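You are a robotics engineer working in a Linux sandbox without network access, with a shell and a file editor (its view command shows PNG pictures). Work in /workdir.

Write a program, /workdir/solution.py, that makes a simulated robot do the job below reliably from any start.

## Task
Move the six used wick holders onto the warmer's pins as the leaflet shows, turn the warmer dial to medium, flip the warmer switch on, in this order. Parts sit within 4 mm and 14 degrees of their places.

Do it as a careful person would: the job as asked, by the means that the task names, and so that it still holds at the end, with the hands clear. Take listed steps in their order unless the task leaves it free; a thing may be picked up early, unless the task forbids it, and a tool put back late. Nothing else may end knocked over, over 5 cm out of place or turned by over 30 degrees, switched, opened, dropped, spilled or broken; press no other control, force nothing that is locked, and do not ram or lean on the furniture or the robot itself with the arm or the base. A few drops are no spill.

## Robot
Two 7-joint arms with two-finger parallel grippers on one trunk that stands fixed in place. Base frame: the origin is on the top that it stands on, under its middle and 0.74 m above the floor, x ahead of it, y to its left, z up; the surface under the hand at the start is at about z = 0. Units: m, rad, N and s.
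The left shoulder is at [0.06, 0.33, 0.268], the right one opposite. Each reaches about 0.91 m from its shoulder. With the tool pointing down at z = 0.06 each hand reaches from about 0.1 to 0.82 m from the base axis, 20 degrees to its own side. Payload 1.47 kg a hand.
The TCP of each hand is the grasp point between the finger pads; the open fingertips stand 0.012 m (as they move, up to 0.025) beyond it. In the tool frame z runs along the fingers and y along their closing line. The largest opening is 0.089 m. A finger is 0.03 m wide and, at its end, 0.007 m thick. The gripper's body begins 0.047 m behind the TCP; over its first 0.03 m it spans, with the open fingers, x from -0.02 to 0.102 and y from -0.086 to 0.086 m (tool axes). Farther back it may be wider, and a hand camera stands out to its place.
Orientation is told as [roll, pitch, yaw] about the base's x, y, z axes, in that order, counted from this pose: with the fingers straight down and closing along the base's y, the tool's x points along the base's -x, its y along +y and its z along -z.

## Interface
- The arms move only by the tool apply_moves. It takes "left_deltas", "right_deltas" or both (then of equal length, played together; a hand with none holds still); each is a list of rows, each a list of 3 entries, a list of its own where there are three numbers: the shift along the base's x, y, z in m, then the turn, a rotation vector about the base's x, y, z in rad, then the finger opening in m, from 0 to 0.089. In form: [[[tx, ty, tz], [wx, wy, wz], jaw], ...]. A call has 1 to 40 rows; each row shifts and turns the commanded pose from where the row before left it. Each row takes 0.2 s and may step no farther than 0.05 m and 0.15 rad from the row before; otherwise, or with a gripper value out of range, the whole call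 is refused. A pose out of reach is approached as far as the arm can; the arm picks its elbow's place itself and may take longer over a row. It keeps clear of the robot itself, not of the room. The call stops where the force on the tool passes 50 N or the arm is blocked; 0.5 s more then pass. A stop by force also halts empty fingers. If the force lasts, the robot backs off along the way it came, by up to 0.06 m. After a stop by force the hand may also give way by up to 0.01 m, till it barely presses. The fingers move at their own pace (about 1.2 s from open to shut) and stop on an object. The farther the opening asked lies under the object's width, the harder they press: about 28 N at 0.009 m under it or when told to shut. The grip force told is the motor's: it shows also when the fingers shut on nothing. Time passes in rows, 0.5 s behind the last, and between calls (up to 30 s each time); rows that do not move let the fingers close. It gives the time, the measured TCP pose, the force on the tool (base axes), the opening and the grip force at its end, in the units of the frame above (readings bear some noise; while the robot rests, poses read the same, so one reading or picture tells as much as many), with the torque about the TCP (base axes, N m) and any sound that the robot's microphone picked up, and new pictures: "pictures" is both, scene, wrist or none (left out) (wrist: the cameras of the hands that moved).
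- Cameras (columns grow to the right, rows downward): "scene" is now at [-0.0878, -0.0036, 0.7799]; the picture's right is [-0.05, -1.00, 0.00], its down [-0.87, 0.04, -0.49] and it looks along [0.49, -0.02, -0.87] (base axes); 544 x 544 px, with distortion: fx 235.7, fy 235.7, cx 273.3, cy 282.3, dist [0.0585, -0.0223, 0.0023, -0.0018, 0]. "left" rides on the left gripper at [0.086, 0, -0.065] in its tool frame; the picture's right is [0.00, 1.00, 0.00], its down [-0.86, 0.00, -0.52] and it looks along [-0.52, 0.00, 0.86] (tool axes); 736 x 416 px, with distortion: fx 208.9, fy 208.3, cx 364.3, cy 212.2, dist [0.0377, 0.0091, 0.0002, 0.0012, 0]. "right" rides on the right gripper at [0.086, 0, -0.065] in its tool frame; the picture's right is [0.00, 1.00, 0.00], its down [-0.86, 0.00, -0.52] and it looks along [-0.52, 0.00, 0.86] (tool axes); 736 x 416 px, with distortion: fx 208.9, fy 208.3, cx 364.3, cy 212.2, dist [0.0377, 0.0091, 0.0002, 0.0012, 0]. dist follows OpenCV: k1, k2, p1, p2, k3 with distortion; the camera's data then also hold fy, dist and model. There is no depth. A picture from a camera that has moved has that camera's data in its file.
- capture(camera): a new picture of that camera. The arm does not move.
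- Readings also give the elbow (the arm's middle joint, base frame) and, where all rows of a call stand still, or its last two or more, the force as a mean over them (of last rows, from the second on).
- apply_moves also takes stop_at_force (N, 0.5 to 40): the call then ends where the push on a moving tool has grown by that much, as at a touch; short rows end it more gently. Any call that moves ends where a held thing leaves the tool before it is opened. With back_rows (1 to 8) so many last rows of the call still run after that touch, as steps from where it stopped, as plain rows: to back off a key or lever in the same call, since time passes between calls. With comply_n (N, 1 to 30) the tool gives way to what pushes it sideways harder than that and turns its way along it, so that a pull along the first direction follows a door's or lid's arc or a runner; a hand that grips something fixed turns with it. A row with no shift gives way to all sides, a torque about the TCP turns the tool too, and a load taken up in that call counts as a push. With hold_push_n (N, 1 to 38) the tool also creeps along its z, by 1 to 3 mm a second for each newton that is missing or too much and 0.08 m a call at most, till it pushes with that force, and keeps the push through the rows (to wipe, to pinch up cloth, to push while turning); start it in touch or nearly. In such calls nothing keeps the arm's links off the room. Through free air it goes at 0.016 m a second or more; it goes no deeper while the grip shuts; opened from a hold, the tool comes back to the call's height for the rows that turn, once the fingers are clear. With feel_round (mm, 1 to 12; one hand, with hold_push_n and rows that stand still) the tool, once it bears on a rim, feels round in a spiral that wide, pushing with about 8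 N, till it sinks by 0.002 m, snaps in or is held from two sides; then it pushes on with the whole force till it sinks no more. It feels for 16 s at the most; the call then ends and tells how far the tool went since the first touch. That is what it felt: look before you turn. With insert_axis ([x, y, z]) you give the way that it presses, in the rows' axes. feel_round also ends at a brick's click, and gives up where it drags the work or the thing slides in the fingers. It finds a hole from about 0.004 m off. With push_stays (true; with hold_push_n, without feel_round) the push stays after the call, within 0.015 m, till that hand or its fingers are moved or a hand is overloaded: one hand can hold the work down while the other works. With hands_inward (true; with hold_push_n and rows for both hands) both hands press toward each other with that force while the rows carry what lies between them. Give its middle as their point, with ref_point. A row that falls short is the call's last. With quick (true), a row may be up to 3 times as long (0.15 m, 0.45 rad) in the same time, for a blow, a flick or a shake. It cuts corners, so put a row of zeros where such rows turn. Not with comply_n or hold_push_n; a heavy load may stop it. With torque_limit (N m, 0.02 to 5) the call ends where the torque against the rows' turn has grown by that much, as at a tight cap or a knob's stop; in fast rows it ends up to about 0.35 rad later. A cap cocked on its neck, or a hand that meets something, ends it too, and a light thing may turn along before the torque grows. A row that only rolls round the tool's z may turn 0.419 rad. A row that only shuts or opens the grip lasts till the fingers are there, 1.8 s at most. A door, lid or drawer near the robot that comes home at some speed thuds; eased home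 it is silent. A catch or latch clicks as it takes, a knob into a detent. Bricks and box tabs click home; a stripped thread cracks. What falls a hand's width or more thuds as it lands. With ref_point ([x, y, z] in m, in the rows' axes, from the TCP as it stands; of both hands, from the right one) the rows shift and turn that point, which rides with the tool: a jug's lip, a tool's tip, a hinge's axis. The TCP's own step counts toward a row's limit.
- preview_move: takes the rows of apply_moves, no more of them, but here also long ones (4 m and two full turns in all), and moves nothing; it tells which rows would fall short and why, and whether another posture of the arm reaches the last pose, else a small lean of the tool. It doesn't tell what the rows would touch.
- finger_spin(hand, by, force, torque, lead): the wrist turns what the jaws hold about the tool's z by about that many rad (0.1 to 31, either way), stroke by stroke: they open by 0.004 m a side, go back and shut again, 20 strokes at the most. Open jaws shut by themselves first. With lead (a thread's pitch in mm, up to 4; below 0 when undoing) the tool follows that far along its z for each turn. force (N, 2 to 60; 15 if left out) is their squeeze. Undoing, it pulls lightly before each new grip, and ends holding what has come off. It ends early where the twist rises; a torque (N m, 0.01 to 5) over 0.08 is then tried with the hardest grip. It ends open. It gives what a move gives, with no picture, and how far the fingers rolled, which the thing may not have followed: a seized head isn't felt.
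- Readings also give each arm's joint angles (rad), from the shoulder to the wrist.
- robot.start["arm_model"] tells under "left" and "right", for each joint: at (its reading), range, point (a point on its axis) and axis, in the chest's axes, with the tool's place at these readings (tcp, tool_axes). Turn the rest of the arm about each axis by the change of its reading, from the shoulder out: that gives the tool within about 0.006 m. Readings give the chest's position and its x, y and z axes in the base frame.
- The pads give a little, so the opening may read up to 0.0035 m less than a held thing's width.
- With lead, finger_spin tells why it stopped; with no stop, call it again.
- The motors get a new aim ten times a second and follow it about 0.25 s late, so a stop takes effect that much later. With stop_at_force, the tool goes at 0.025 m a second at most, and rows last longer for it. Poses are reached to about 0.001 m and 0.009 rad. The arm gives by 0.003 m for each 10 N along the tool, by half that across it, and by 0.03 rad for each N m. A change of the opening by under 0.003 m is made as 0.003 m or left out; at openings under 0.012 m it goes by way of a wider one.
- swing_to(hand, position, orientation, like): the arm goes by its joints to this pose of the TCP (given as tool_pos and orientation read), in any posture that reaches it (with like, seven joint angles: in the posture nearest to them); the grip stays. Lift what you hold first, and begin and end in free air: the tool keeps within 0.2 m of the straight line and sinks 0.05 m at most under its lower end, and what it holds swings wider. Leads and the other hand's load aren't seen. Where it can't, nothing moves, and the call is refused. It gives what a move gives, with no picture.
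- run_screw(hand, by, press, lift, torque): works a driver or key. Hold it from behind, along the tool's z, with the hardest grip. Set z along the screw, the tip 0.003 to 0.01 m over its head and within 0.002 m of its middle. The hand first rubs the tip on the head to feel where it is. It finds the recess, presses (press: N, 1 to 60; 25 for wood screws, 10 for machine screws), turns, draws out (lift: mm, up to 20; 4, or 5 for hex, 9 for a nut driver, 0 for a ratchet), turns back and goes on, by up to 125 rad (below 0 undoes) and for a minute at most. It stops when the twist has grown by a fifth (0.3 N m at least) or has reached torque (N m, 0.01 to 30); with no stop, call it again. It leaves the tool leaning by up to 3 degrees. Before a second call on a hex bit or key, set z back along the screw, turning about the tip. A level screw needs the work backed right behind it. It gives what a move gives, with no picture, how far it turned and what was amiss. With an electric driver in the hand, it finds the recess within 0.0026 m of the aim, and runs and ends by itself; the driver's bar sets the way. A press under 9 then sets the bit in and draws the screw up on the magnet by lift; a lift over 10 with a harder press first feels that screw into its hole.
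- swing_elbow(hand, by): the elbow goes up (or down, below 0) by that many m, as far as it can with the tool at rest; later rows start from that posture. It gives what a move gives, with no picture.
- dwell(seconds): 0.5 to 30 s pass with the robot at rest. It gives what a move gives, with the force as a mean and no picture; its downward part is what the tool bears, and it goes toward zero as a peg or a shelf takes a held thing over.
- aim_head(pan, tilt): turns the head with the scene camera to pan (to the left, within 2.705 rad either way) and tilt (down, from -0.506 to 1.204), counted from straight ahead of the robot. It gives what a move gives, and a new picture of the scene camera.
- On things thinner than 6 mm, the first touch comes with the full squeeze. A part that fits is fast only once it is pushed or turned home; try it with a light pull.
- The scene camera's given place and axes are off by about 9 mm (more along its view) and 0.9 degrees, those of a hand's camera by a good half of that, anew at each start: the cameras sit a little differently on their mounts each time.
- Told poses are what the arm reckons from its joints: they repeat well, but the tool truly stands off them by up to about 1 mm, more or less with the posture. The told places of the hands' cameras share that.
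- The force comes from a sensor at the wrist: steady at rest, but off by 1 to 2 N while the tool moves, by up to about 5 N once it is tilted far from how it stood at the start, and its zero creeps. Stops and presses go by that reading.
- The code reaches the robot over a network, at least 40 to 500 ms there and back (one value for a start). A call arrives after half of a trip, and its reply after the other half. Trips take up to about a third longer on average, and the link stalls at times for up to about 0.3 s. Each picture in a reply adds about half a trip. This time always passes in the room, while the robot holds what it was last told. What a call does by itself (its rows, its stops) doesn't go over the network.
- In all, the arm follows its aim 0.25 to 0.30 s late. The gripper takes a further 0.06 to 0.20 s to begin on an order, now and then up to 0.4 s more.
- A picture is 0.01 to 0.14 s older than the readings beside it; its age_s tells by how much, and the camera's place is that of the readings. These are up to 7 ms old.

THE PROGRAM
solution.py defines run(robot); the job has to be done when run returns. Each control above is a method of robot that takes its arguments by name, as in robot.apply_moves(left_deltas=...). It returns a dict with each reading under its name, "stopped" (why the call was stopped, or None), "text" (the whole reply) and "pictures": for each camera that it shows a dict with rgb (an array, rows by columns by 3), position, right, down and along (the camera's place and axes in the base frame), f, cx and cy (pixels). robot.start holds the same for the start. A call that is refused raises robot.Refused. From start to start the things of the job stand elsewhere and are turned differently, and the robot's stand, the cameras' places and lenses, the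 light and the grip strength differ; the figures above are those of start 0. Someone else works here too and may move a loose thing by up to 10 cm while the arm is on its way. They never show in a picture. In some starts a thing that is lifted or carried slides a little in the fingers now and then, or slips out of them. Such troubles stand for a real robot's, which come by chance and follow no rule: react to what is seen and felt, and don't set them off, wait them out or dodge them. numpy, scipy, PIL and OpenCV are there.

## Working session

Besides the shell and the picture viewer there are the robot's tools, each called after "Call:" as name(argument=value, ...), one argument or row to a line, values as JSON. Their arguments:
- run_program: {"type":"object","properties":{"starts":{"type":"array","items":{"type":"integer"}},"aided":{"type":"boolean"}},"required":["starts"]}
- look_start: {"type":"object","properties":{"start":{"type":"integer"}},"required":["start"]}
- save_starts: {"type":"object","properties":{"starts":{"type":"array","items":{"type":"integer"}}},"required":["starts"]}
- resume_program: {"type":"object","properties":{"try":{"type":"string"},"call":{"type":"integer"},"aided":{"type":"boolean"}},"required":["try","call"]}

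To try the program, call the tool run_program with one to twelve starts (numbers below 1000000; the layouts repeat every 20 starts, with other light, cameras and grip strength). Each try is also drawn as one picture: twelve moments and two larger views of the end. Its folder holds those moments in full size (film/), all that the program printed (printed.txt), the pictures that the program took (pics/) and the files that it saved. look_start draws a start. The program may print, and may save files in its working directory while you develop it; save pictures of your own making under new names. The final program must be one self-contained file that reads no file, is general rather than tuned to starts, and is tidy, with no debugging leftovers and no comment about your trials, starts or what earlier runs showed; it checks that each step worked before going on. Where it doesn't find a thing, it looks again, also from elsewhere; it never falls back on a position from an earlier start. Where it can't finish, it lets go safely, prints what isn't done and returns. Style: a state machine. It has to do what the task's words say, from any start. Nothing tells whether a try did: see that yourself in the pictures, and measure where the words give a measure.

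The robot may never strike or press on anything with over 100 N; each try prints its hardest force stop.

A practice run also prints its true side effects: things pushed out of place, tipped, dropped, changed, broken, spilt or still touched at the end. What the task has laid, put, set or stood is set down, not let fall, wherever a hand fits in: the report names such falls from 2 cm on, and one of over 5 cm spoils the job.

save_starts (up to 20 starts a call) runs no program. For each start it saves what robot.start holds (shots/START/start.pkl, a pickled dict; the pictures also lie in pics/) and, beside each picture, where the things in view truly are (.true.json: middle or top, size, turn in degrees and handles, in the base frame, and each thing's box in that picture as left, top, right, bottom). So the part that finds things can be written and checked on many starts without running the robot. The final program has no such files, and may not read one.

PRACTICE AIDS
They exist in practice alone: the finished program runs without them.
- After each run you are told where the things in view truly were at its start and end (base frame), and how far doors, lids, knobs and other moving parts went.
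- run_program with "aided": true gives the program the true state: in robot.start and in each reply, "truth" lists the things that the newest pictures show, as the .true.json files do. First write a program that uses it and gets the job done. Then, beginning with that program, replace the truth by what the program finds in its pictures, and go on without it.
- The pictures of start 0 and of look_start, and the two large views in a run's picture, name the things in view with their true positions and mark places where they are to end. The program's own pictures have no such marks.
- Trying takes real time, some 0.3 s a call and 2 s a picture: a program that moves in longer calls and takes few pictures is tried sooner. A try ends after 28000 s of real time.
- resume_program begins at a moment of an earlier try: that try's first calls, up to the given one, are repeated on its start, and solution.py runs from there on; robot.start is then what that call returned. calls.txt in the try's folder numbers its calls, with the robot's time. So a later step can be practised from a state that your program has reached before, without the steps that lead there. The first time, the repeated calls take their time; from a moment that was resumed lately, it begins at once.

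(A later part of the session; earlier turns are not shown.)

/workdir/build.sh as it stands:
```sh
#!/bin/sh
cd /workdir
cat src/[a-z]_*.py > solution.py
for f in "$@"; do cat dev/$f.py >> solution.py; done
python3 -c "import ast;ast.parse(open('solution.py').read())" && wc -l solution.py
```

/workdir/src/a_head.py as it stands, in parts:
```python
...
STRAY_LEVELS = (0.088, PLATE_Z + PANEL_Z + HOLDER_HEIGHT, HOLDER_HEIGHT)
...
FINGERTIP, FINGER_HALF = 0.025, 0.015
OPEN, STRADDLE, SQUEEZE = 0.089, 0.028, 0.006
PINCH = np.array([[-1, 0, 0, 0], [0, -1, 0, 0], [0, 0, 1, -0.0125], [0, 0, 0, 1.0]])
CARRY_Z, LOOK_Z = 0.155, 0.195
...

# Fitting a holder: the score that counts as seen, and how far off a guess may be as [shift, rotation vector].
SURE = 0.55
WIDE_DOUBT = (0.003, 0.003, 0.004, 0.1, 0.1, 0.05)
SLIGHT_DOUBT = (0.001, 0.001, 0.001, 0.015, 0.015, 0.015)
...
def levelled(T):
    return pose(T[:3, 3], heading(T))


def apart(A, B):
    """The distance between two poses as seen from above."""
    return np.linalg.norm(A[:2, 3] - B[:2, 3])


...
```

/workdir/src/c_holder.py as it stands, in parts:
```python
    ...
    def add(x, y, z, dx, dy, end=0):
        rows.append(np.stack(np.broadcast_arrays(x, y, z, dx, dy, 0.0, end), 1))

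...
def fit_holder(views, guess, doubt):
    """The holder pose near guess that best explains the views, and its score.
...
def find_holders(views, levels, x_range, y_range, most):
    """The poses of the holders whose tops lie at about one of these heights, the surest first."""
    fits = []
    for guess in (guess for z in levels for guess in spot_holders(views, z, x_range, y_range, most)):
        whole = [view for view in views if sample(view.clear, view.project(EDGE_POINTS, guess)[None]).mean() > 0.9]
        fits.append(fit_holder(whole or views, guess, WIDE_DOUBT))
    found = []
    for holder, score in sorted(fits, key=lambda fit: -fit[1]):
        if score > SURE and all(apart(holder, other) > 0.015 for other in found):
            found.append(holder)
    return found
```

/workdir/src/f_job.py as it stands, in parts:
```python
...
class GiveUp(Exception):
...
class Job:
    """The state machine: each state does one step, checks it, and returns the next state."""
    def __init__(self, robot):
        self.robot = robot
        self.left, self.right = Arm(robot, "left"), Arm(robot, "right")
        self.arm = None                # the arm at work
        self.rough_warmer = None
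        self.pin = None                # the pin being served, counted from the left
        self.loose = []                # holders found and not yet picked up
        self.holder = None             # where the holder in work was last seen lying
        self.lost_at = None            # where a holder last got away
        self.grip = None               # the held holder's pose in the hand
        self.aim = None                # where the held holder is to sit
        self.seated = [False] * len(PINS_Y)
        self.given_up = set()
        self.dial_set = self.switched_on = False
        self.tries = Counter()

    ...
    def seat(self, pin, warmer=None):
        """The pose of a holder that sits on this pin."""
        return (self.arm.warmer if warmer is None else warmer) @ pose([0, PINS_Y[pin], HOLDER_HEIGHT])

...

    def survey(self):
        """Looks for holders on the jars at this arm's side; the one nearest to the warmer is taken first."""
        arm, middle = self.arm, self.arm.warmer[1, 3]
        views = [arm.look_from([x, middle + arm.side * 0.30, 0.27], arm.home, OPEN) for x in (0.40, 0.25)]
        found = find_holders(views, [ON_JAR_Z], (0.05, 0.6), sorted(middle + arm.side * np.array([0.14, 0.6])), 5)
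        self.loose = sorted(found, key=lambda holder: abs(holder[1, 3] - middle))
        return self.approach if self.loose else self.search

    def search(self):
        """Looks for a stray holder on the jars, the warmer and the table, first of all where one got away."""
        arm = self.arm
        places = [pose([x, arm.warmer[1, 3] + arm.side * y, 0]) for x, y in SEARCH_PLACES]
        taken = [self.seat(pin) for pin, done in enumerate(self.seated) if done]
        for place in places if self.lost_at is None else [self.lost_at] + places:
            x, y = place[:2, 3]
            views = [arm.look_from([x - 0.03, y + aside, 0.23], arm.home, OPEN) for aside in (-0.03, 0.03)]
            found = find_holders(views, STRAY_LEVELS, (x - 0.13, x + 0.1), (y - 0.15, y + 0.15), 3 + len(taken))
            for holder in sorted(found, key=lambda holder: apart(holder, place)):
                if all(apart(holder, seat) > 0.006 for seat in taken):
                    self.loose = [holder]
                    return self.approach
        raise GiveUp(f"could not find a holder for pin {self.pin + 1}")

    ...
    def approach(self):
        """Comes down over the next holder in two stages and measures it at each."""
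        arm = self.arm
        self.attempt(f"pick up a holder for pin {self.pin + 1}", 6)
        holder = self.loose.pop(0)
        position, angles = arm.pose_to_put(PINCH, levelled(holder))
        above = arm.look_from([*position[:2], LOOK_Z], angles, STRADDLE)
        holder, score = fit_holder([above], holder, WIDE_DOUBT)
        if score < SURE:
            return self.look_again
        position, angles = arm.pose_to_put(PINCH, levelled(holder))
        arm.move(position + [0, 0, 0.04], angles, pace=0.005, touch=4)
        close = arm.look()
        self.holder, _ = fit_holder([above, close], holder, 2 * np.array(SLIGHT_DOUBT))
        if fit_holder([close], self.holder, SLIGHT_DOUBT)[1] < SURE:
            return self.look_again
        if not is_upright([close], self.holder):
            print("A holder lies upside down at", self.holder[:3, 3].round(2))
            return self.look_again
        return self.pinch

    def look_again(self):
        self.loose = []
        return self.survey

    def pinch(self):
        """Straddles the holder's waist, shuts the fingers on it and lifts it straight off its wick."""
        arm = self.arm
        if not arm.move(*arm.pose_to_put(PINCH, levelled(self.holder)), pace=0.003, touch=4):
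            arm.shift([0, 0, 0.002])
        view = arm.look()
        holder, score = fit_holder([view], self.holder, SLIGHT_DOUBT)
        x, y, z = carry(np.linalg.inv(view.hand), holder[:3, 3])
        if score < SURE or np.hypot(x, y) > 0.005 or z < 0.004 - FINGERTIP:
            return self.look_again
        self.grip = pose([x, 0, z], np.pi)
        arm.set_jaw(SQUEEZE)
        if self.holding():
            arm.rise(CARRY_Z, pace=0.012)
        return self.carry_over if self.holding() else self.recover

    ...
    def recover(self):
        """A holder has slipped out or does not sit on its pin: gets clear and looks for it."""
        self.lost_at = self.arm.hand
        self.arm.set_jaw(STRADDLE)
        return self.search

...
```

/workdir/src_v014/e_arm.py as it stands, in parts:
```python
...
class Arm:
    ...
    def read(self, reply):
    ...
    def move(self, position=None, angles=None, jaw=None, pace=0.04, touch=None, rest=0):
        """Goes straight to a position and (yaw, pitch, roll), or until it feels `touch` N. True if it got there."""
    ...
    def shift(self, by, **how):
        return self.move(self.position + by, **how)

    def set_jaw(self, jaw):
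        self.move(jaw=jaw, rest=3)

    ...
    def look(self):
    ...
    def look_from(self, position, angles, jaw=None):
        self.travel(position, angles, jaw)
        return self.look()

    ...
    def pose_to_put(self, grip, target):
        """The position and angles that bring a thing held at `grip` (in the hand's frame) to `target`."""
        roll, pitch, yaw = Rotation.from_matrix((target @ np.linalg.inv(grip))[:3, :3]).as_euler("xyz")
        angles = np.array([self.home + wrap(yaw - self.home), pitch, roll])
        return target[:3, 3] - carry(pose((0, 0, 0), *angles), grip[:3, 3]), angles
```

```bash
cd /workdir && python3 - <<'E'
p='src/c_holder.py'; s=open(p).read()
s=s.replace('if score > SURE and all(apart','if score > SURE_FROM_AFAR and all(apart')
open(p,'w').write(s)
p='src/a_head.py'; s=open(p).read()
s=s.replace('''the score that counts as seen, and''','''the scores that count as seen, and''').replace('SURE = 0.55\n','SURE, SURE_FROM_AFAR = 0.55, 0.6\n')
open(p,'w').write(s)
p='src/f_job.py'; s=open(p).read()
s=s.replace('''        self.lost_at = None            # where a holder last got away
''','''        self.lost_at = None            # where a holder last got away
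        self.dead_ends = []            # where picking one up came to nothing
''')
s=s.replace('''    def survey(self):''','''    def worth_trying(self, holder):
        """False for a holder that sits on its pin, and where two attempts have already come to nothing."""
        on_pin = any(done and apart(holder, self.seat(pin)) < 0.006 for pin, done in enumerate(self.seated))
        return not on_pin and sum(apart(holder, other) < 0.01 for other in self.dead_ends) < 2

    def survey(self):''')
s=s.replace('self.loose = sorted(found, key=','self.loose = sorted(filter(self.worth_trying, found), key=')
a=s.index('        taken = [self.seat(pin) for pin, done in enumerate(self.seated) if done]\n        for place'); b=s.index('        raise GiveUp(f"could not find a holder')
s=s[:a]+'''        for place in places if self.lost_at is None else [self.lost_at] + places:
            x, y = place[:2, 3]
            views = [arm.look_from([x - 0.03, y + aside, 0.23], arm.home, OPEN) for aside in (-0.03, 0.03)]
            found = find_holders(views, STRAY_LEVELS, (x - 0.13, x + 0.1), (y - 0.15, y + 0.15), 3 + sum(self.seated))
            self.loose = sorted(filter(self.worth_trying, found), key=lambda holder: apart(holder, place))[:1]
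            if self.loose:
                return self.approach
'''+s[b:]
s=s.replace('''for pin {self.pin + 1}", 6)
        holder = self.loose.pop(0)
        position, angles = arm.pose_to_put(PINCH, levelled(holder))''','''for pin {self.pin + 1}", 10)
        self.holder = self.loose.pop(0)
        position, angles = arm.pose_to_put(PINCH, levelled(self.holder))''')
s=s.replace('fit_holder([above], holder, WIDE_DOUBT)','fit_holder([above], self.holder, WIDE_DOUBT)')
s=s.replace('''    def look_again(self):
        self.loose = []''','''    def look_again(self):
        self.dead_ends.append(self.holder)
        self.loose = []''')
s=s.replace('''        self.lost_at = self.arm.hand
''','''        self.lost_at, self.loose = self.arm.hand, []
''')
open(p,'w').write(s)
E
cat > dev/dropone.py <<'E'


# ==== practice only: let one holder of each side go somewhere on its way
_carry = Job.carry_over
DROPPED = set()
def _drop_carry(self):
    arm = self.arm
    rng = np.random.default_rng(int(abs(self.robot.start["pictures"]["left"]["f"]) * 1e3) + arm.side)
    if arm.name in DROPPED or self.pin % 3 != rng.integers(3):
        return _carry(self)
    DROPPED.add(arm.name)
    position, angles = arm.pose_to_put(self.grip, self.seat(self.pin))
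    f = rng.choice([0.0, 0.08, 0.2, 0.4, 0.6, 0.8, 0.9, 1.0])
    p = arm.position + f * (np.r_[position[:2], CARRY_Z] - arm.position)
    arm.move(p, [arm.angles[0] + f * (angles[0] - arm.angles[0]), rng.choice([0, 0.15])])
    arm.set_jaw(0.024); arm.set_jaw(SQUEEZE); arm.move(angles=arm.angles[0]); arm.look()
    hs = [t for t in arm.reply["truth"] if t["name"] == "used wick holder"]
    print("drop pin", self.pin, "f", f, "at", p[:2].round(3), "->", [(t["centre"], t["yaw"], t["tilt"]) for t in hs if np.linalg.norm(np.array(t["centre"][:2]) - p[:2]) < 0.12 and not (t["tilt"] < 1 and abs(t["yaw"]) < 2)])
    return self.recover
Job.carry_over = _drop_carry
E
./build.sh logsuffix dropone
```

```text
952 solution.py
```

Call:
run_program(
  starts=[300,301,302,303,304,305],
  aided=true,
)

```text
start 300: the program ran to its end; ended at 581 s after 258 calls; force stops 0; side effects: none; picture: runs/020_start300/film.png
truly, at the start (base frame, m): used wick holder middle [0.255, 0.222, 0.088], turned 5.0 degrees; used wick holder middle [0.398, 0.233, 0.088], turned 16.0 degrees; used wick holder middle [0.274, 0.342, 0.088], turned -11.0 degrees; used wick holder middle [0.237, -0.226, 0.088], turned -6.0 degrees; used wick holder middle [0.36, -0.211, 0.088], turned 22.0 degrees; used wick holder middle [0.266, -0.387, 0.088], turned -6.0 degrees; warmer dial middle [0.247, 0.0, 0.066], turned to 0.0 degrees (shut 0.0, open 210.0); warmer switch middle [0.247, -0.085, 0.058], turned to -0.0 degrees (shut 0.0, open 24.0); cured candle middle [0.36, -0.211, 0.053], turned -63.0 degrees; cured candle middle [0.237, -0.226, 0.053], turned -110.0 degrees; cured candle middle [0.398, 0.233, 0.053], turned -81.0 degrees; cured candle middle [0.255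, 0.222, 0.053], turned -73.0 degrees; leaflet middle [0.617, 0.076, 0.133], turned -85.0 degrees; cured candle middle [0.274, 0.342, 0.053], turned -77.0 degrees; cured candle middle [0.266, -0.387, 0.053], turned -118.0 degrees
truly, at the end (base frame, m): used wick holder middle [0.355, 0.105, 0.082], turned 1.0 degrees; used wick holder middle [0.399, 0.182, 0.004], turned 12.0 degrees; used wick holder middle [0.355, 0.062, 0.082], turned 0.0 degrees; used wick holder middle [0.355, -0.021, 0.082], turned 0.0 degrees; used wick holder middle [0.351, -0.191, 0.087], turned 25.0 degrees; used wick holder middle [0.355, -0.063, 0.082], turned 0.0 degrees; warmer dial middle [0.247, 0.0, 0.066], turned to 0.0 degrees (shut 0.0, open 210.0); warmer switch middle [0.247, -0.085, 0.058], turned to -0.0 degrees (shut 0.0, open 24.0); cured candle middle [0.266, -0.387, 0.053], turned -118.0 degrees; cured candle middle [0.274, 0.342, 0.053], turned -77.0 degrees; cured candle middle [0.255, 0.222, 0.053], turned -73.0 degrees; cured candle middle [0.237, -0.226, 0.053], turned -110.0 degrees; cured candle middle [0.398, 0.233, 0.053], turned -81.0 degrees; cured candle middle [0.36, -0.211, 0.053], turned -63.0 degrees
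truly, parts that move: warmer dial turns from 0 (shut) to 210 (open) degrees: 0 at the start, 0 to 0 on the way, 0 at the end; warmer switch turns from 0 (shut) to 24 (open) degrees: -0 at the start, -0 to -0 on the way, -0 at the end
drop pin 1 f 0.4 at [0.381 0.166] -> [([0.399, 0.182, 0.004], 12.0, 180)]
A holder lies upside down at [ 0.4   0.18 -0.  ]
A holder lies upside down at [0.4  0.18 0.  ]
Giving up: could not find a holder for pin 3
drop pin 3 f 0.08 at [ 0.359 -0.197] -> [([0.351, -0.191, 0.087], 25.0, 9)]
Giving up: could not find a holder for pin 6
Not done: holder on pin 3 from the left, holder on pin 6 from the left, dial at medium, switch on
unusual: {'survey': 8, 'approach': 10, 'pinch': 8, 'carry_over': 4, 'line_up': 4, 'thread': 4, 'release': 4, 'recover': 2, 'search': 5, 'look_again': 4, 'give_up': 2} touches 4

start 301: the program ran to its end; ended at 522 s after 264 calls; force stops 0; side effects: none; picture: runs/020_start301/film.png
truly, at the start (base frame, m): used wick holder middle [0.262, 0.193, 0.088], turned -41.0 degrees; used wick holder middle [0.387, 0.227, 0.088], turned 15.0 degrees; used wick holder middle [0.335, 0.369, 0.088], turned -36.0 degrees; used wick holder middle [0.209, -0.245, 0.088], turned -13.0 degrees; used wick holder middle [0.354, -0.197, 0.088], turned 23.0 degrees; used wick holder middle [0.342, -0.39, 0.088], turned 56.0 degrees; warmer dial middle [0.247, 0.0, 0.066], turned to 0.0 degrees (shut 0.0, open 210.0); warmer switch middle [0.247, -0.085, 0.058], turned to -0.0 degrees (shut 0.0, open 24.0); cured candle middle [0.354, -0.197, 0.053], turned -62.0 degrees; cured candle middle [0.387, 0.227, 0.053], turned -82.0 degrees; cured candle middle [0.262, 0.193, 0.053], turned -119.0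 degrees; leaflet middle [0.626, 0.004, 0.133], turned -88.0 degrees; cured candle middle [0.209, -0.245, 0.053], turned -117.0 degrees; cured candle middle [0.335, 0.369, 0.053], turned -102.0 degrees; cured candle middle [0.342, -0.39, 0.053], turned -56.0 degrees
truly, at the end (base frame, m): used wick holder middle [0.354, 0.105, 0.082], turned 0.0 degrees; used wick holder middle [0.361, 0.186, 0.004], turned -17.0 degrees; used wick holder middle [0.356, 0.064, 0.082], turned 1.0 degrees; used wick holder middle [0.355, -0.021, 0.082], turned 0.0 degrees; used wick holder middle [0.355, -0.182, 0.088], turned 20.0 degrees; used wick holder middle [0.356, -0.063, 0.082], turned 0.0 degrees; warmer dial middle [0.247, 0.0, 0.066], turned to 0.0 degrees (shut 0.0, open 210.0); warmer switch middle [0.247, -0.085, 0.058], turned to -0.0 degrees (shut 0.0, open 24.0); cured candle middle [0.342, -0.39, 0.053], turned -56.0 degrees; cured candle middle [0.335, 0.369, 0.053], turned -102.0 degrees; cured candle middle [0.209, -0.245, 0.053], turned -117.0 degrees; cured candle middle [0.387, 0.227, 0.053], turned -81.0 degrees; cured candle middle [0.354, -0.197, 0.053], turned -62.0 degrees; cured candle middle [0.262, 0.193, 0.053], turned -119.0 degrees
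truly, parts that move: warmer dial turns from 0 (shut) to 210 (open) degrees: 0 at the start, 0 to 0 on the way, 0 at the end; warmer switch turns from 0 (shut) to 24 (open) degrees: -0 at the start, -0 to -0 on the way, -0 at the end
drop pin 1 f 0.4 at [0.375 0.162] -> [([0.361, 0.186, 0.004], -17.0, 0)]
Giving up: could not find a holder for pin 3
drop pin 3 f 0.08 at [ 0.354 -0.183] -> [([0.355, -0.183, 0.088], 20.0, 3)]
Giving up: could not find a holder for pin 6
Not done: holder on pin 3 from the left, holder on pin 6 from the left, dial at medium, switch on
unusual: {'survey': 8, 'approach': 10, 'pinch': 10, 'carry_over': 4, 'line_up': 4, 'thread': 4, 'release': 4, 'recover': 2, 'search': 5, 'look_again': 4, 'give_up': 2} touches 4

start 302: the program ran to its end; ended at 620 s after 258 calls; force stops 0; side effects: none; picture: runs/020_start302/film.png
truly, at the start (base frame, m): used wick holder middle [0.245, 0.091, 0.088], turned -18.0 degrees; used wick holder middle [0.46, 0.119, 0.088], turned 10.0 degrees; used wick holder middle [0.25, 0.275, 0.088], turned 0.0 degrees; used wick holder middle [0.233, -0.35, 0.088], turned 20.0 degrees; used wick holder middle [0.431, -0.299, 0.088], turned -5.0 degrees; used wick holder middle [0.458, -0.441, 0.088], turned 20.0 degrees; warmer dial middle [0.247, -0.1, 0.066], turned to 0.0 degrees (shut 0.0, open 210.0); warmer switch middle [0.247, -0.185, 0.058], turned to -0.0 degrees (shut 0.0, open 24.0); cured candle middle [0.46, 0.119, 0.053], turned -87.0 degrees; cured candle middle [0.245, 0.091, 0.053], turned -96.0 degrees; leaflet middle [0.648, -0.068, 0.133], turned -94.0 degrees; cured candle middle [0.431, -0.299, 0.053], turned -90.0 degrees; cured candle middle [0.233,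 -0.35, 0.053], turned -84.0 degrees; cured candle middle [0.25, 0.275, 0.053], turned -66.0 degrees; cured candle middle [0.458, -0.441, 0.053], turned -92.0 degrees
truly, at the end (base frame, m): used wick holder middle [0.355, 0.006, 0.082], turned 0.0 degrees; used wick holder middle [0.43, 0.081, 0.004], turned -36.0 degrees; used wick holder middle [0.355, -0.037, 0.082], turned 0.0 degrees; used wick holder middle [0.356, -0.12, 0.082], turned 0.0 degrees; used wick holder middle [0.425, -0.283, 0.088], turned -3.0 degrees; used wick holder middle [0.355, -0.163, 0.082], turned 0.0 degrees; warmer dial middle [0.247, -0.1, 0.066], turned to 0.0 degrees (shut 0.0, open 210.0); warmer switch middle [0.247, -0.185, 0.058], turned to -0.0 degrees (shut 0.0, open 24.0); cured candle middle [0.25, 0.275, 0.053], turned -66.0 degrees; cured candle middle [0.458, -0.441, 0.053], turned -92.0 degrees; cured candle middle [0.233, -0.35, 0.053], turned -84.0 degrees; cured candle middle [0.431, -0.299, 0.053], turned -90.0 degrees; cured candle middle [0.245, 0.091, 0.053], turned -96.0 degrees; cured candle middle [0.46, 0.119, 0.053], turned -87.0 degrees
truly, parts that move: warmer dial turns from 0 (shut) to 210 (open) degrees: 0 at the start, 0 to 0 on the way, 0 at the end; warmer switch turns from 0 (shut) to 24 (open) degrees: -0 at the start, -0 to -0 on the way, -0 at the end
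drop pin 1 f 0.4 at [0.419 0.057] -> [([0.43, 0.081, 0.004], -36.0, 180)]
A holder lies upside down at [0.43 0.08 0.01]
A holder lies upside down at [0.43 0.08 0.01]
Giving up: could not find a holder for pin 3
drop pin 3 f 0.08 at [ 0.425 -0.284] -> [([0.425, -0.283, 0.088], -3.0, 6)]
Giving up: could not find a holder for pin 6
Not done: holder on pin 3 from the left, holder on pin 6 from the left, dial at medium, switch on
unusual: {'survey': 8, 'approach': 10, 'pinch': 8, 'carry_over': 4, 'line_up': 4, 'thread': 4, 'release': 4, 'recover': 2, 'search': 5, 'look_again': 4, 'give_up': 2} touches 4

start 303: the program ran to its end; ended at 773 s after 330 calls; force stops 0; side effects: none; picture: runs/020_start303/film.png
truly, at the start (base frame, m): used wick holder middle [0.222, 0.076, 0.088], turned 12.0 degrees; used wick holder middle [0.412, 0.054, 0.088], turned 30.0 degrees; used wick holder middle [0.259, 0.231, 0.088], turned -10.0 degrees; used wick holder middle [0.236, -0.36, 0.088], turned -13.0 degrees; used wick holder middle [0.371, -0.35, 0.088], turned 11.0 degrees; used wick holder middle [0.267, -0.514, 0.088], turned 4.0 degrees; warmer dial middle [0.197, -0.15, 0.066], turned to 0.0 degrees (shut 0.0, open 210.0); warmer switch middle [0.197, -0.235, 0.058], turned to -0.0 degrees (shut 0.0, open 24.0); cured candle middle [0.412, 0.054, 0.053], turned -67.0 degrees; leaflet middle [0.604, -0.084, 0.133], turned -89.0 degrees; cured candle middle [0.222, 0.076, 0.053], turned -66.0 degrees; cured candle middle [0.259, 0.231, 0.053], turned -76.0 degrees
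truly, at the end (base frame, m): used wick holder middle [0.247, 0.023, 0.004], turned 5.0 degrees; used wick holder middle [0.304, -0.045, 0.082], turned 0.0 degrees; used wick holder middle [0.306, -0.087, 0.082], turned -1.0 degrees; used wick holder middle [0.306, -0.172, 0.082], turned 0.0 degrees; used wick holder middle [0.367, -0.331, 0.088], turned 8.0 degrees; used wick holder middle [0.305, -0.213, 0.082], turned 0.0 degrees; warmer dial middle [0.197, -0.15, 0.066], turned to 0.0 degrees (shut 0.0, open 210.0); warmer switch middle [0.197, -0.235, 0.058], turned to -0.0 degrees (shut 0.0, open 24.0); cured candle middle [0.267, -0.514, 0.053], turned -108.0 degrees; cured candle middle [0.259, 0.231, 0.053], turned -76.0 degrees; cured candle middle [0.236, -0.36, 0.053], turned -117.0 degrees; cured candle middle [0.371, -0.35, 0.053], turned -74.0 degrees
truly, parts that move: warmer dial turns from 0 (shut) to 210 (open) degrees: 0 at the start, 0 to 0 on the way, 0 at the end; warmer switch turns from 0 (shut) to 24 (open) degrees: -0 at the start, -0 to -0 on the way, -0 at the end
drop pin 1 f 0.4 at [0.257 0.011] -> [([0.247, 0.023, 0.004], 5.0, 180)]
A holder lies upside down at [ 0.25  0.02 -0.  ]
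A holder lies upside down at [ 0.25  0.02 -0.  ]
Giving up: could not find a holder for pin 3
drop pin 3 f 0.08 at [ 0.366 -0.335] -> [([0.367, -0.331, 0.088], 8.0, 10)]
Giving up: could not find a holder for pin 6
Not done: holder on pin 3 from the left, holder on pin 6 from the left, dial at medium, switch on
unusual: {'survey': 12, 'approach': 14, 'pinch': 8, 'carry_over': 4, 'line_up': 4, 'thread': 4, 'release': 4, 'recover': 2, 'search': 9, 'look_again': 8, 'give_up': 2} touches 4

start 304: the program ran to its end; ended at 706 s after 294 calls; force stops 0; side effects: none; picture: runs/020_start304/film.png
truly, at the start (base frame, m): used wick holder middle [0.237, 0.053, 0.088], turned 15.0 degrees; used wick holder middle [0.411, 0.073, 0.088], turned -2.0 degrees; used wick holder middle [0.28, 0.206, 0.088], turned -42.0 degrees; used wick holder middle [0.242, -0.378, 0.088], turned 25.0 degrees; used wick holder middle [0.379, -0.344, 0.088], turned -4.0 degrees; used wick holder middle [0.353, -0.487, 0.088], turned 29.0 degrees; warmer dial middle [0.197, -0.15, 0.066], turned to 0.0 degrees (shut 0.0, open 210.0); warmer switch middle [0.197, -0.235, 0.058], turned to -0.0 degrees (shut 0.0, open 24.0); cured candle middle [0.353, -0.487, 0.053], turned -83.0 degrees; cured candle middle [0.379, -0.344, 0.053], turned -89.0 degrees; cured candle middle [0.237, 0.053, 0.053], turned -63.0 degrees; cured candle middle [0.411, 0.073, 0.053], turned -99.0 degrees; cured candle middle [0.242, -0.378, 0.053], turned -79.0 degrees; leaflet middle [0.591, -0.068, 0.133], turned -92.0 degrees; cured candle middle [0.28, 0.206, 0.053], turned -108.0 degrees
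truly, at the end (base frame, m): used wick holder middle [0.304, -0.045, 0.082], turned 0.0 degrees; used wick holder middle [0.38, 0.036, 0.004], turned -52.0 degrees; used wick holder middle [0.305, -0.088, 0.082], turned 0.0 degrees; used wick holder middle [0.305, -0.171, 0.082], turned 0.0 degrees; used wick holder middle [0.376, -0.328, 0.088], turned -12.0 degrees; used wick holder middle [0.304, -0.212, 0.082], turned 0.0 degrees; warmer dial middle [0.197, -0.15, 0.066], turned to 0.0 degrees (shut 0.0, open 210.0); warmer switch middle [0.197, -0.235, 0.058], turned to -0.0 degrees (shut 0.0, open 24.0); cured candle middle [0.353, -0.487, 0.053], turned -83.0 degrees; cured candle middle [0.242, -0.378, 0.053], turned -79.0 degrees; cured candle middle [0.28, 0.206, 0.053], turned -108.0 degrees; cured candle middle [0.379, -0.344, 0.053], turned -89.0 degrees
truly, parts that move: warmer dial turns from 0 (shut) to 210 (open) degrees: 0 at the start, 0 to 0 on the way, 0 at the end; warmer switch turns from 0 (shut) to 24 (open) degrees: -0 at the start, -0 to -0 on the way, -0 at the end
drop pin 1 f 0.4 at [0.368 0.009] -> [([0.38, 0.036, 0.004], -52.0, 180)]
A holder lies upside down at [0.38 0.03 0.01]
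A holder lies upside down at [0.38 0.03 0.01]
Giving up: could not find a holder for pin 3
drop pin 3 f 0.08 at [ 0.374 -0.33 ] -> [([0.376, -0.328, 0.088], -12.0, 3)]
Giving up: could not find a holder for pin 6
Not done: holder on pin 3 from the left, holder on pin 6 from the left, dial at medium, switch on
unusual: {'survey': 10, 'approach': 12, 'pinch': 8, 'carry_over': 4, 'line_up': 4, 'thread': 4, 'release': 4, 'recover': 2, 'search': 7, 'look_again': 6, 'give_up': 2} touches 4

start 305: the program ran to its end; ended at 610 s after 258 calls; force stops 0; side effects: none; picture: runs/020_start305/film.png
truly, at the start (base frame, m): used wick holder middle [0.242, 0.207, 0.088], turned -29.0 degrees; used wick holder middle [0.384, 0.192, 0.088], turned 0.0 degrees; used wick holder middle [0.302, 0.393, 0.088], turned -44.0 degrees; used wick holder middle [0.2, -0.239, 0.088], turned 9.0 degrees; used wick holder middle [0.372, -0.189, 0.088], turned 9.0 degrees; used wick holder middle [0.393, -0.346, 0.088], turned 37.0 degrees; warmer dial middle [0.197, 0.0, 0.066], turned to 0.0 degrees (shut 0.0, open 210.0); warmer switch middle [0.197, -0.085, 0.058], turned to -0.0 degrees (shut 0.0, open 24.0); cured candle middle [0.372, -0.189, 0.053], turned -76.0 degrees; leaflet middle [0.569, 0.104, 0.133], turned -88.0 degrees; cured candle middle [0.384, 0.192, 0.053], turned -97.0 degrees; cured candle middle [0.242, 0.207, 0.053], turned -107.0 degrees; cured candle middle [0.2, -0.239, 0.053], turned -95.0 degrees; cured candle middle [0.393, -0.346, 0.053], turned -75.0 degrees; cured candle middle [0.302, 0.393, 0.053], turned -110.0 degrees
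truly, at the end (base frame, m): used wick holder middle [0.25, 0.164, 0.004], turned 0.0 degrees; used wick holder middle [0.306, 0.106, 0.082], turned -1.0 degrees; used wick holder middle [0.305, 0.064, 0.082], turned 1.0 degrees; used wick holder middle [0.305, -0.02, 0.082], turned 2.0 degrees; used wick holder middle [0.365, -0.162, 0.087], turned 16.0 degrees; used wick holder middle [0.305, -0.064, 0.082], turned 4.0 degrees; warmer dial middle [0.197, 0.0, 0.066], turned to 0.0 degrees (shut 0.0, open 210.0); warmer switch middle [0.197, -0.085, 0.058], turned to -0.0 degrees (shut 0.0, open 24.0); cured candle middle [0.302, 0.393, 0.053], turned -110.0 degrees; cured candle middle [0.393, -0.346, 0.053], turned -75.0 degrees; cured candle middle [0.2, -0.239, 0.053], turned -95.0 degrees; cured candle middle [0.243, 0.207, 0.053], turned -108.0 degrees; cured candle middle [0.372, -0.189, 0.053], turned -76.0 degrees; cured candle middle [0.384, 0.192, 0.053], turned -97.0 degrees
truly, parts that move: warmer dial turns from 0 (shut) to 210 (open) degrees: 0 at the start, 0 to 0 on the way, 0 at the end; warmer switch turns from 0 (shut) to 24 (open) degrees: -0 at the start, -0 to -0 on the way, -0 at the end
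drop pin 1 f 0.4 at [0.268 0.15 ] -> [([0.25, 0.164, 0.004], 0.0, 180)]
A holder lies upside down at [0.25 0.16 0.  ]
A holder lies upside down at [ 0.25  0.16 -0.  ]
Giving up: could not find a holder for pin 3
drop pin 3 f 0.08 at [ 0.367 -0.175] -> [([0.365, -0.162, 0.087], 16.0, 7)]
Giving up: could not find a holder for pin 6
Not done: holder on pin 3 from the left, holder on pin 6 from the left, dial at medium, switch on
unusual: {'survey': 8, 'approach': 10, 'pinch': 8, 'carry_over': 4, 'line_up': 4, 'thread': 4, 'release': 4, 'recover': 2, 'search': 5, 'look_again': 4, 'give_up': 2} touches 4
```

```bash
cd /workdir && for s in 300 301 303 305; do echo "== $s"; python3 - <<E
import re
L=open('runs/020_start$s/trace.txt').read().split('\n')
for i,l in enumerate(L):
    if l.startswith('look_again'):
        j=max(k for k in range(i) if re.match('approach',L[k]))
        blk=L[j:i]
        if any(b.startswith('pinch') for b in blk):
            k=[n for n,b in enumerate(blk) if b.startswith('pinch')][0]
            print(blk[0]); print('\n'.join(b[:190] for b in blk[k-8:] if 'move' in b or blk.index(b)>k))
E
done 2>&1 | head -70
```

```text
== 300
approach pin 3
  move right [ 0.3502 -0.1905  0.195 ] [-2.72  0.    0.  ] {} -> [ 0.3502 -0.1901  0.1956] [-2.72 -0.   -0.  ] gap 0.0277 F [-0.2  0.3  0. ] None t=371.7
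  move right [ 0.3503 -0.1904  0.1442] [-2.72  0.    0.  ] {'pace': 0.005, 'touch': 4} -> [ 0.35   -0.1908  0.1435] [-2.72  0.    0.  ] gap 0.0277 F [-0.2  0.3 -0.2] None t=376.2
  move right [ 0.3506 -0.1905  0.1044] [-2.72  0.    0.  ] {'pace': 0.003, 'touch': 4} -> [ 0.35   -0.1904  0.123 ] [-2.72  0.    0.  ] gap 0.0277 F [-0.5  0.3  0.9] stopped in row 9 (right 
  move right [ 0.35   -0.1904  0.125 ] None {} -> [ 0.3501 -0.1903  0.1252] [-2.72  0.    0.  ] gap 0.0277 F [0.2 0.2 0. ] None t=381.6
  fit n=1 pic 65 [ 0.3506 -0.1905  0.092 ] yaw 24.2 step [ 0.1  0.   0.  -3.6  2.8  0.8] score 0.99
approach pin 3
  move right [ 0.3508 -0.1908  0.195 ] [-2.7  0.   0. ] {} -> [ 0.3508 -0.1901  0.1953] [-2.7 -0.   0. ] gap 0.0277 F [-0.3  0.2  0.3] None t=394.9
  move right [ 0.3504 -0.1903  0.1438] [-2.71  0.    0.  ] {'pace': 0.005, 'touch': 4} -> [ 0.3505 -0.1909  0.1439] [-2.71  0.   -0.  ] gap 0.0277 F [0.1 0.2 0. ] None t=399.4
  move right [ 0.3507 -0.1903  0.1048] [-2.72  0.    0.  ] {'pace': 0.003, 'touch': 4} -> [ 0.3511 -0.1902  0.1232] [-2.71  0.    0.  ] gap 0.0277 F [-0.9  0.6  0.5] stopped in row 10 (right
  move right [ 0.3511 -0.1902  0.1252] None {} -> [ 0.3503 -0.191   0.1253] [-2.71  0.   -0.  ] gap 0.0277 F [0.1 0.2 0. ] None t=405.0
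  fit n=1 pic 70 [ 0.3508 -0.1903  0.0919] yaw 24.3 step [ 0.  -0.  -0.3 -1.3  1.3 -2. ] score 0.97
== 301
approach pin 1
  move left [0.361  0.1862 0.195 ] [2.84 0.   0.  ] {} -> [0.3617 0.1865 0.1951] [ 2.85 -0.    0.  ] gap 0.0276 F [-0.1 -0.2 -0.8] None t=137.3
  move left [0.3611 0.1862 0.0624] [2.85 0.   0.  ] {'pace': 0.005, 'touch': 4} -> [0.3615 0.1864 0.1129] [ 2.85  0.   -0.  ] gap 0.0276 F [0.  0.2 0.8] stopped in row 19 (left hand): the fo
  move left [0.3611 0.1861 0.0216] [2.85 0.   0.  ] {'pace': 0.003, 'touch': 4} -> [0.3615 0.1864 0.1129] [ 2.85  0.   -0.  ] gap 0.0276 F [0.2 0.  0.3] stopped in row 2 (left hand): the for
  move left [0.3615 0.1864 0.1149] None {} -> [0.3612 0.1864 0.1149] [2.85 0.   0.  ] gap 0.0276 F [ 0.  -0.2  0.2] None t=145.9
  fit n=1 pic 25 [0.3611 0.186  0.0091] yaw -16.7 step [-0.  -0.1 -0.   0.5  2.1 -2.1] score 0.97
approach pin 2
  move left [0.3612 0.1863 0.195 ] [2.84 0.   0.  ] {} -> [0.3612 0.1858 0.1955] [2.84 0.   0.  ] gap 0.0283 F [ 0.   0.  -0.3] None t=207.0
  move left [0.3612 0.1864 0.0619] [2.85 0.   0.  ] {'pace': 0.005, 'touch': 4} -> [0.3614 0.1858 0.1131] [2.84 0.   0.  ] gap 0.0283 F [ 0.1 -0.1  0.7] stopped in row 19 (left hand): the fo
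  move left [0.3612 0.1862 0.0221] [2.85 0.   0.  ] {'pace': 0.003, 'touch': 4} -> [0.3614 0.1858 0.1131] [2.84 0.   0.  ] gap 0.0283 F [0.2 0.1 0.4] stopped in row 2 (left hand): the force 
  move left [0.3614 0.1858 0.1151] None {} -> [0.3613 0.1857 0.1149] [2.84 0.   0.  ] gap 0.0283 F [ 0.6  0.1 -0.2] None t=215.7
  fit n=1 pic 40 [0.3613 0.1859 0.0092] yaw -17.0 step [ 0.2 -0.3 -0.4 -0.1  3.  -2.1] score 0.99
approach pin 3
  move right [ 0.3554 -0.1822  0.195 ] [-2.8  0.   0. ] {} -> [ 0.3552 -0.1821  0.1943] [-2.8  0.   0. ] gap 0.0281 F [ 0.4 -0.2 -0.3] None t=338.5
  move right [ 0.355  -0.1826  0.144 ] [-2.8  0.   0. ] {'pace': 0.005, 'touch': 4} -> [ 0.355  -0.1823  0.1428] [-2.8  0.   0. ] gap 0.0281 F [ 0.6  0.2 -0.4] None t=342.6
  move right [ 0.3552 -0.1825  0.1042] [-2.8  0.   0. ] {'pace': 0.003, 'touch': 4} -> [ 0.3558 -0.1823  0.1307] [-2.8  0.   0. ] gap 0.0281 F [ 0.1 -0.7  0.3] stopped in row 6 (right hand):
  move right [ 0.3558 -0.1823  0.1327] None {} -> [ 0.3558 -0.1822  0.1328] [-2.8  0.   0. ] gap 0.0281 F [ 0.5 -0.2 -0.1] None t=346.7
  fit n=1 pic 67 [ 0.3551 -0.1825  0.0922] yaw 19.6 step [-0.1  0.1  0.5 -4.9  3.7 -0.4] score 0.99
approach pin 3
  move right [ 0.3544 -0.1818  0.195 ] [-2.79  0.    0.  ] {} -> [ 0.3543 -0.1813  0.195 ] [-2.79  0.    0.  ] gap 0.0283 F [ 0.2 -0.3 -0.3] None t=358.9
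  move right [ 0.3549 -0.1825  0.1435] [-2.8  0.   0. ] {'pace': 0.005, 'touch': 4} -> [ 0.3552 -0.1828  0.143 ] [-2.8  0.  -0. ] gap 0.0283 F [ 0.3 -0.3 -0.4] None t=362.9
  move right [ 0.3551 -0.1824  0.1041] [-2.8  0.   0. ] {'pace': 0.003, 'touch': 4} -> [ 0.3561 -0.1828  0.1302] [-2.8  0.  -0. ] gap 0.0283 F [ 0.5 -0.1 -0.1] stopped in row 7 (right hand):
  move right [ 0.3561 -0.1828  0.1322] None {} -> [ 0.3547 -0.183   0.1312] [-2.8  0.  -0. ] gap 0.0283 F [ 0.5 -0.3 -0.3] None t=367.1
  fit n=1 pic 72 [ 0.3552 -0.1821  0.0919] yaw 19.4 step [ 0.2  0.2  0.3 -0.3  1.  -4.5] score 0.98
== 303
approach pin 3
  move right [ 0.367  -0.3307  0.195 ] [-3.01  0.    0.  ] {} -> [ 0.3668 -0.3306  0.1946] [-3.01  0.   -0.  ] gap 0.0338 F [ 0.   0.6 -0.4] None t=467.5
  move right [ 0.3667 -0.3309  0.1445] [-3.01  0.    0.  ] {'pace': 0.005, 'touch': 4} -> [ 0.3663 -0.3309  0.1439] [-3.01  0.   -0.  ] gap 0.0277 F [ 0.3  0.  -0.1] None t=472.1
  move right [ 0.3666 -0.331   0.104 ] [-3.01  0.    0.  ] {'pace': 0.003, 'touch': 4} -> [ 0.3671 -0.3307  0.1309] [-3.01  0.   -0.  ] gap 0.0277 F [0.  0.5 0.8] stopped in row 7 (right han
  move right [ 0.3671 -0.3307  0.1329] None {} -> [ 0.367  -0.3306  0.1328] [-3.01  0.   -0.  ] gap 0.0281 F [ 0.3  0.3 -0.4] None t=477.2
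  fit n=1 pic 83 [ 0.3667 -0.3306  0.0918] yaw 7.4 step [ 0.2  0.3  0.4 -0.3  0.5 -1.1] score 0.97
approach pin 3
  move right [ 0.3659 -0.3293  0.195 ] [-3.01  0.    0.  ] {} -> [ 0.3657 -0.3292  0.1951] [-3.02  0.   -0.  ] gap 0.0285 F [0.1 0.3 0. ] None t=490.7
  move right [ 0.3668 -0.3306  0.1447] [-3.01  0.    0.  ] {'pace': 0.005, 'touch': 4} -> [ 0.3668 -0.3304  0.1445] [-3.01  0.    0.  ] gap 0.0285 F [ 0.4  0.7 -0.1] None t=495.3
  move right [ 0.3668 -0.3306  0.1047] [-3.01  0.    0.  ] {'pace': 0.003, 'touch': 4} -> [ 0.3675 -0.3304  0.1307] [-3.01  0.    0.  ] gap 0.0281 F [-0.2  0.6  0.6] stopped in row 7 (right 
  move right [ 0.3675 -0.3304  0.1327] None {} -> [ 0.3676 -0.3307  0.133 ] [-3.01  0.    0.  ] gap 0.0285 F [ 0.   0.5 -0.2] None t=500.4
  fit n=1 pic 88 [ 0.3668 -0.3308  0.0922] yaw 7.2 step [-0.1 -0.2 -0.   1.8  0.4 -5.4] score 0.97
== 305
approach pin 3
  move right [ 0.365  -0.1611  0.195 ] [-2.86  0.    0.  ] {} -> [ 0.3654 -0.1612  0.1957] [-2.86  0.01  0.  ] gap 0.0283 F [-0.1  0.2 -0.8] None t=390.2
  move right [ 0.3652 -0.1613  0.1435] [-2.87  0.    0.  ] {'pace': 0.005, 'touch': 4} -> [ 0.3652 -0.161   0.1433] [-2.86 -0.    0.  ] gap 0.0283 F [-0.1  0.1 -0.4] None t=394.8
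  move right [ 0.3651 -0.1613  0.1033] [-2.87  0.    0.  ] {'pace': 0.003, 'touch': 4} -> [ 0.3652 -0.1606  0.1231] [-2.87 -0.    0.  ] gap 0.0283 F [-0.2  0.3 -0.5] stopped in row 9 (right 
  move right [ 0.3652 -0.1606  0.1251] None {} -> [ 0.3654 -0.1606  0.1256] [-2.87 -0.    0.  ] gap 0.0283 F [ 0.1  0.5 -0.5] None t=400.6
  fit n=1 pic 65 [ 0.365  -0.1611  0.0911] yaw 15.7 step [-0.1  0.1  0.3 -1.9  6.3 -0.5] score 1.04
approach pin 3
  move right [ 0.3645 -0.1607  0.195 ] [-2.87  0.    0.  ] {} -> [ 0.3644 -0.1605  0.195 ] [-2.88 -0.01  0.  ] gap 0.0280 F [-0.1  0.5 -0.1] None t=416.1
  move right [ 0.3653 -0.161   0.1438] [-2.86  0.    0.  ] {'pace': 0.005, 'touch': 4} -> [ 0.3654 -0.161   0.1432] [-2.86  0.    0.  ] gap 0.0280 F [ 0.2  0.3 -0.2] None t=420.7
  move right [ 0.3653 -0.1611  0.1037] [-2.86  0.    0.  ] {'pace': 0.003, 'touch': 4} -> [ 0.3653 -0.1606  0.1233] [-2.86  0.    0.  ] gap 0.0280 F [ 0.3  0.3 -0.2] stopped in row 10 (right
  move right [ 0.3653 -0.1606  0.1253] None {} -> [ 0.3651 -0.161   0.1255] [-2.86  0.    0.  ] gap 0.0280 F [-0.1  0.3 -0.5] None t=426.6
  fit n=1 pic 70 [ 0.3652 -0.1613  0.0912] yaw 15.7 step [-0.1 -0.1 -0.1 -1.1  9.1 -2.7] score 1.03
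```

```bash
cd /workdir && python3 - <<'E'
p='src/f_job.py'; s=open(p).read()
s=s.replace('''        arm.move(position + [0, 0, 0.04], angles, pace=0.005, touch=4)
        close''','''        if not arm.move(position + [0, 0, 0.04], angles, pace=0.005, touch=4):
            return self.look_again
        close''')
s=s.replace('arm.shift([0, 0, 0.002])','arm.shift([0, 0, 0.001])').replace('z < 0.004 - FINGERTIP','z < 0.0025 - FINGERTIP')
open(p,'w').write(s)
E
./build.sh logsuffix
```

```text
933 solution.py
```

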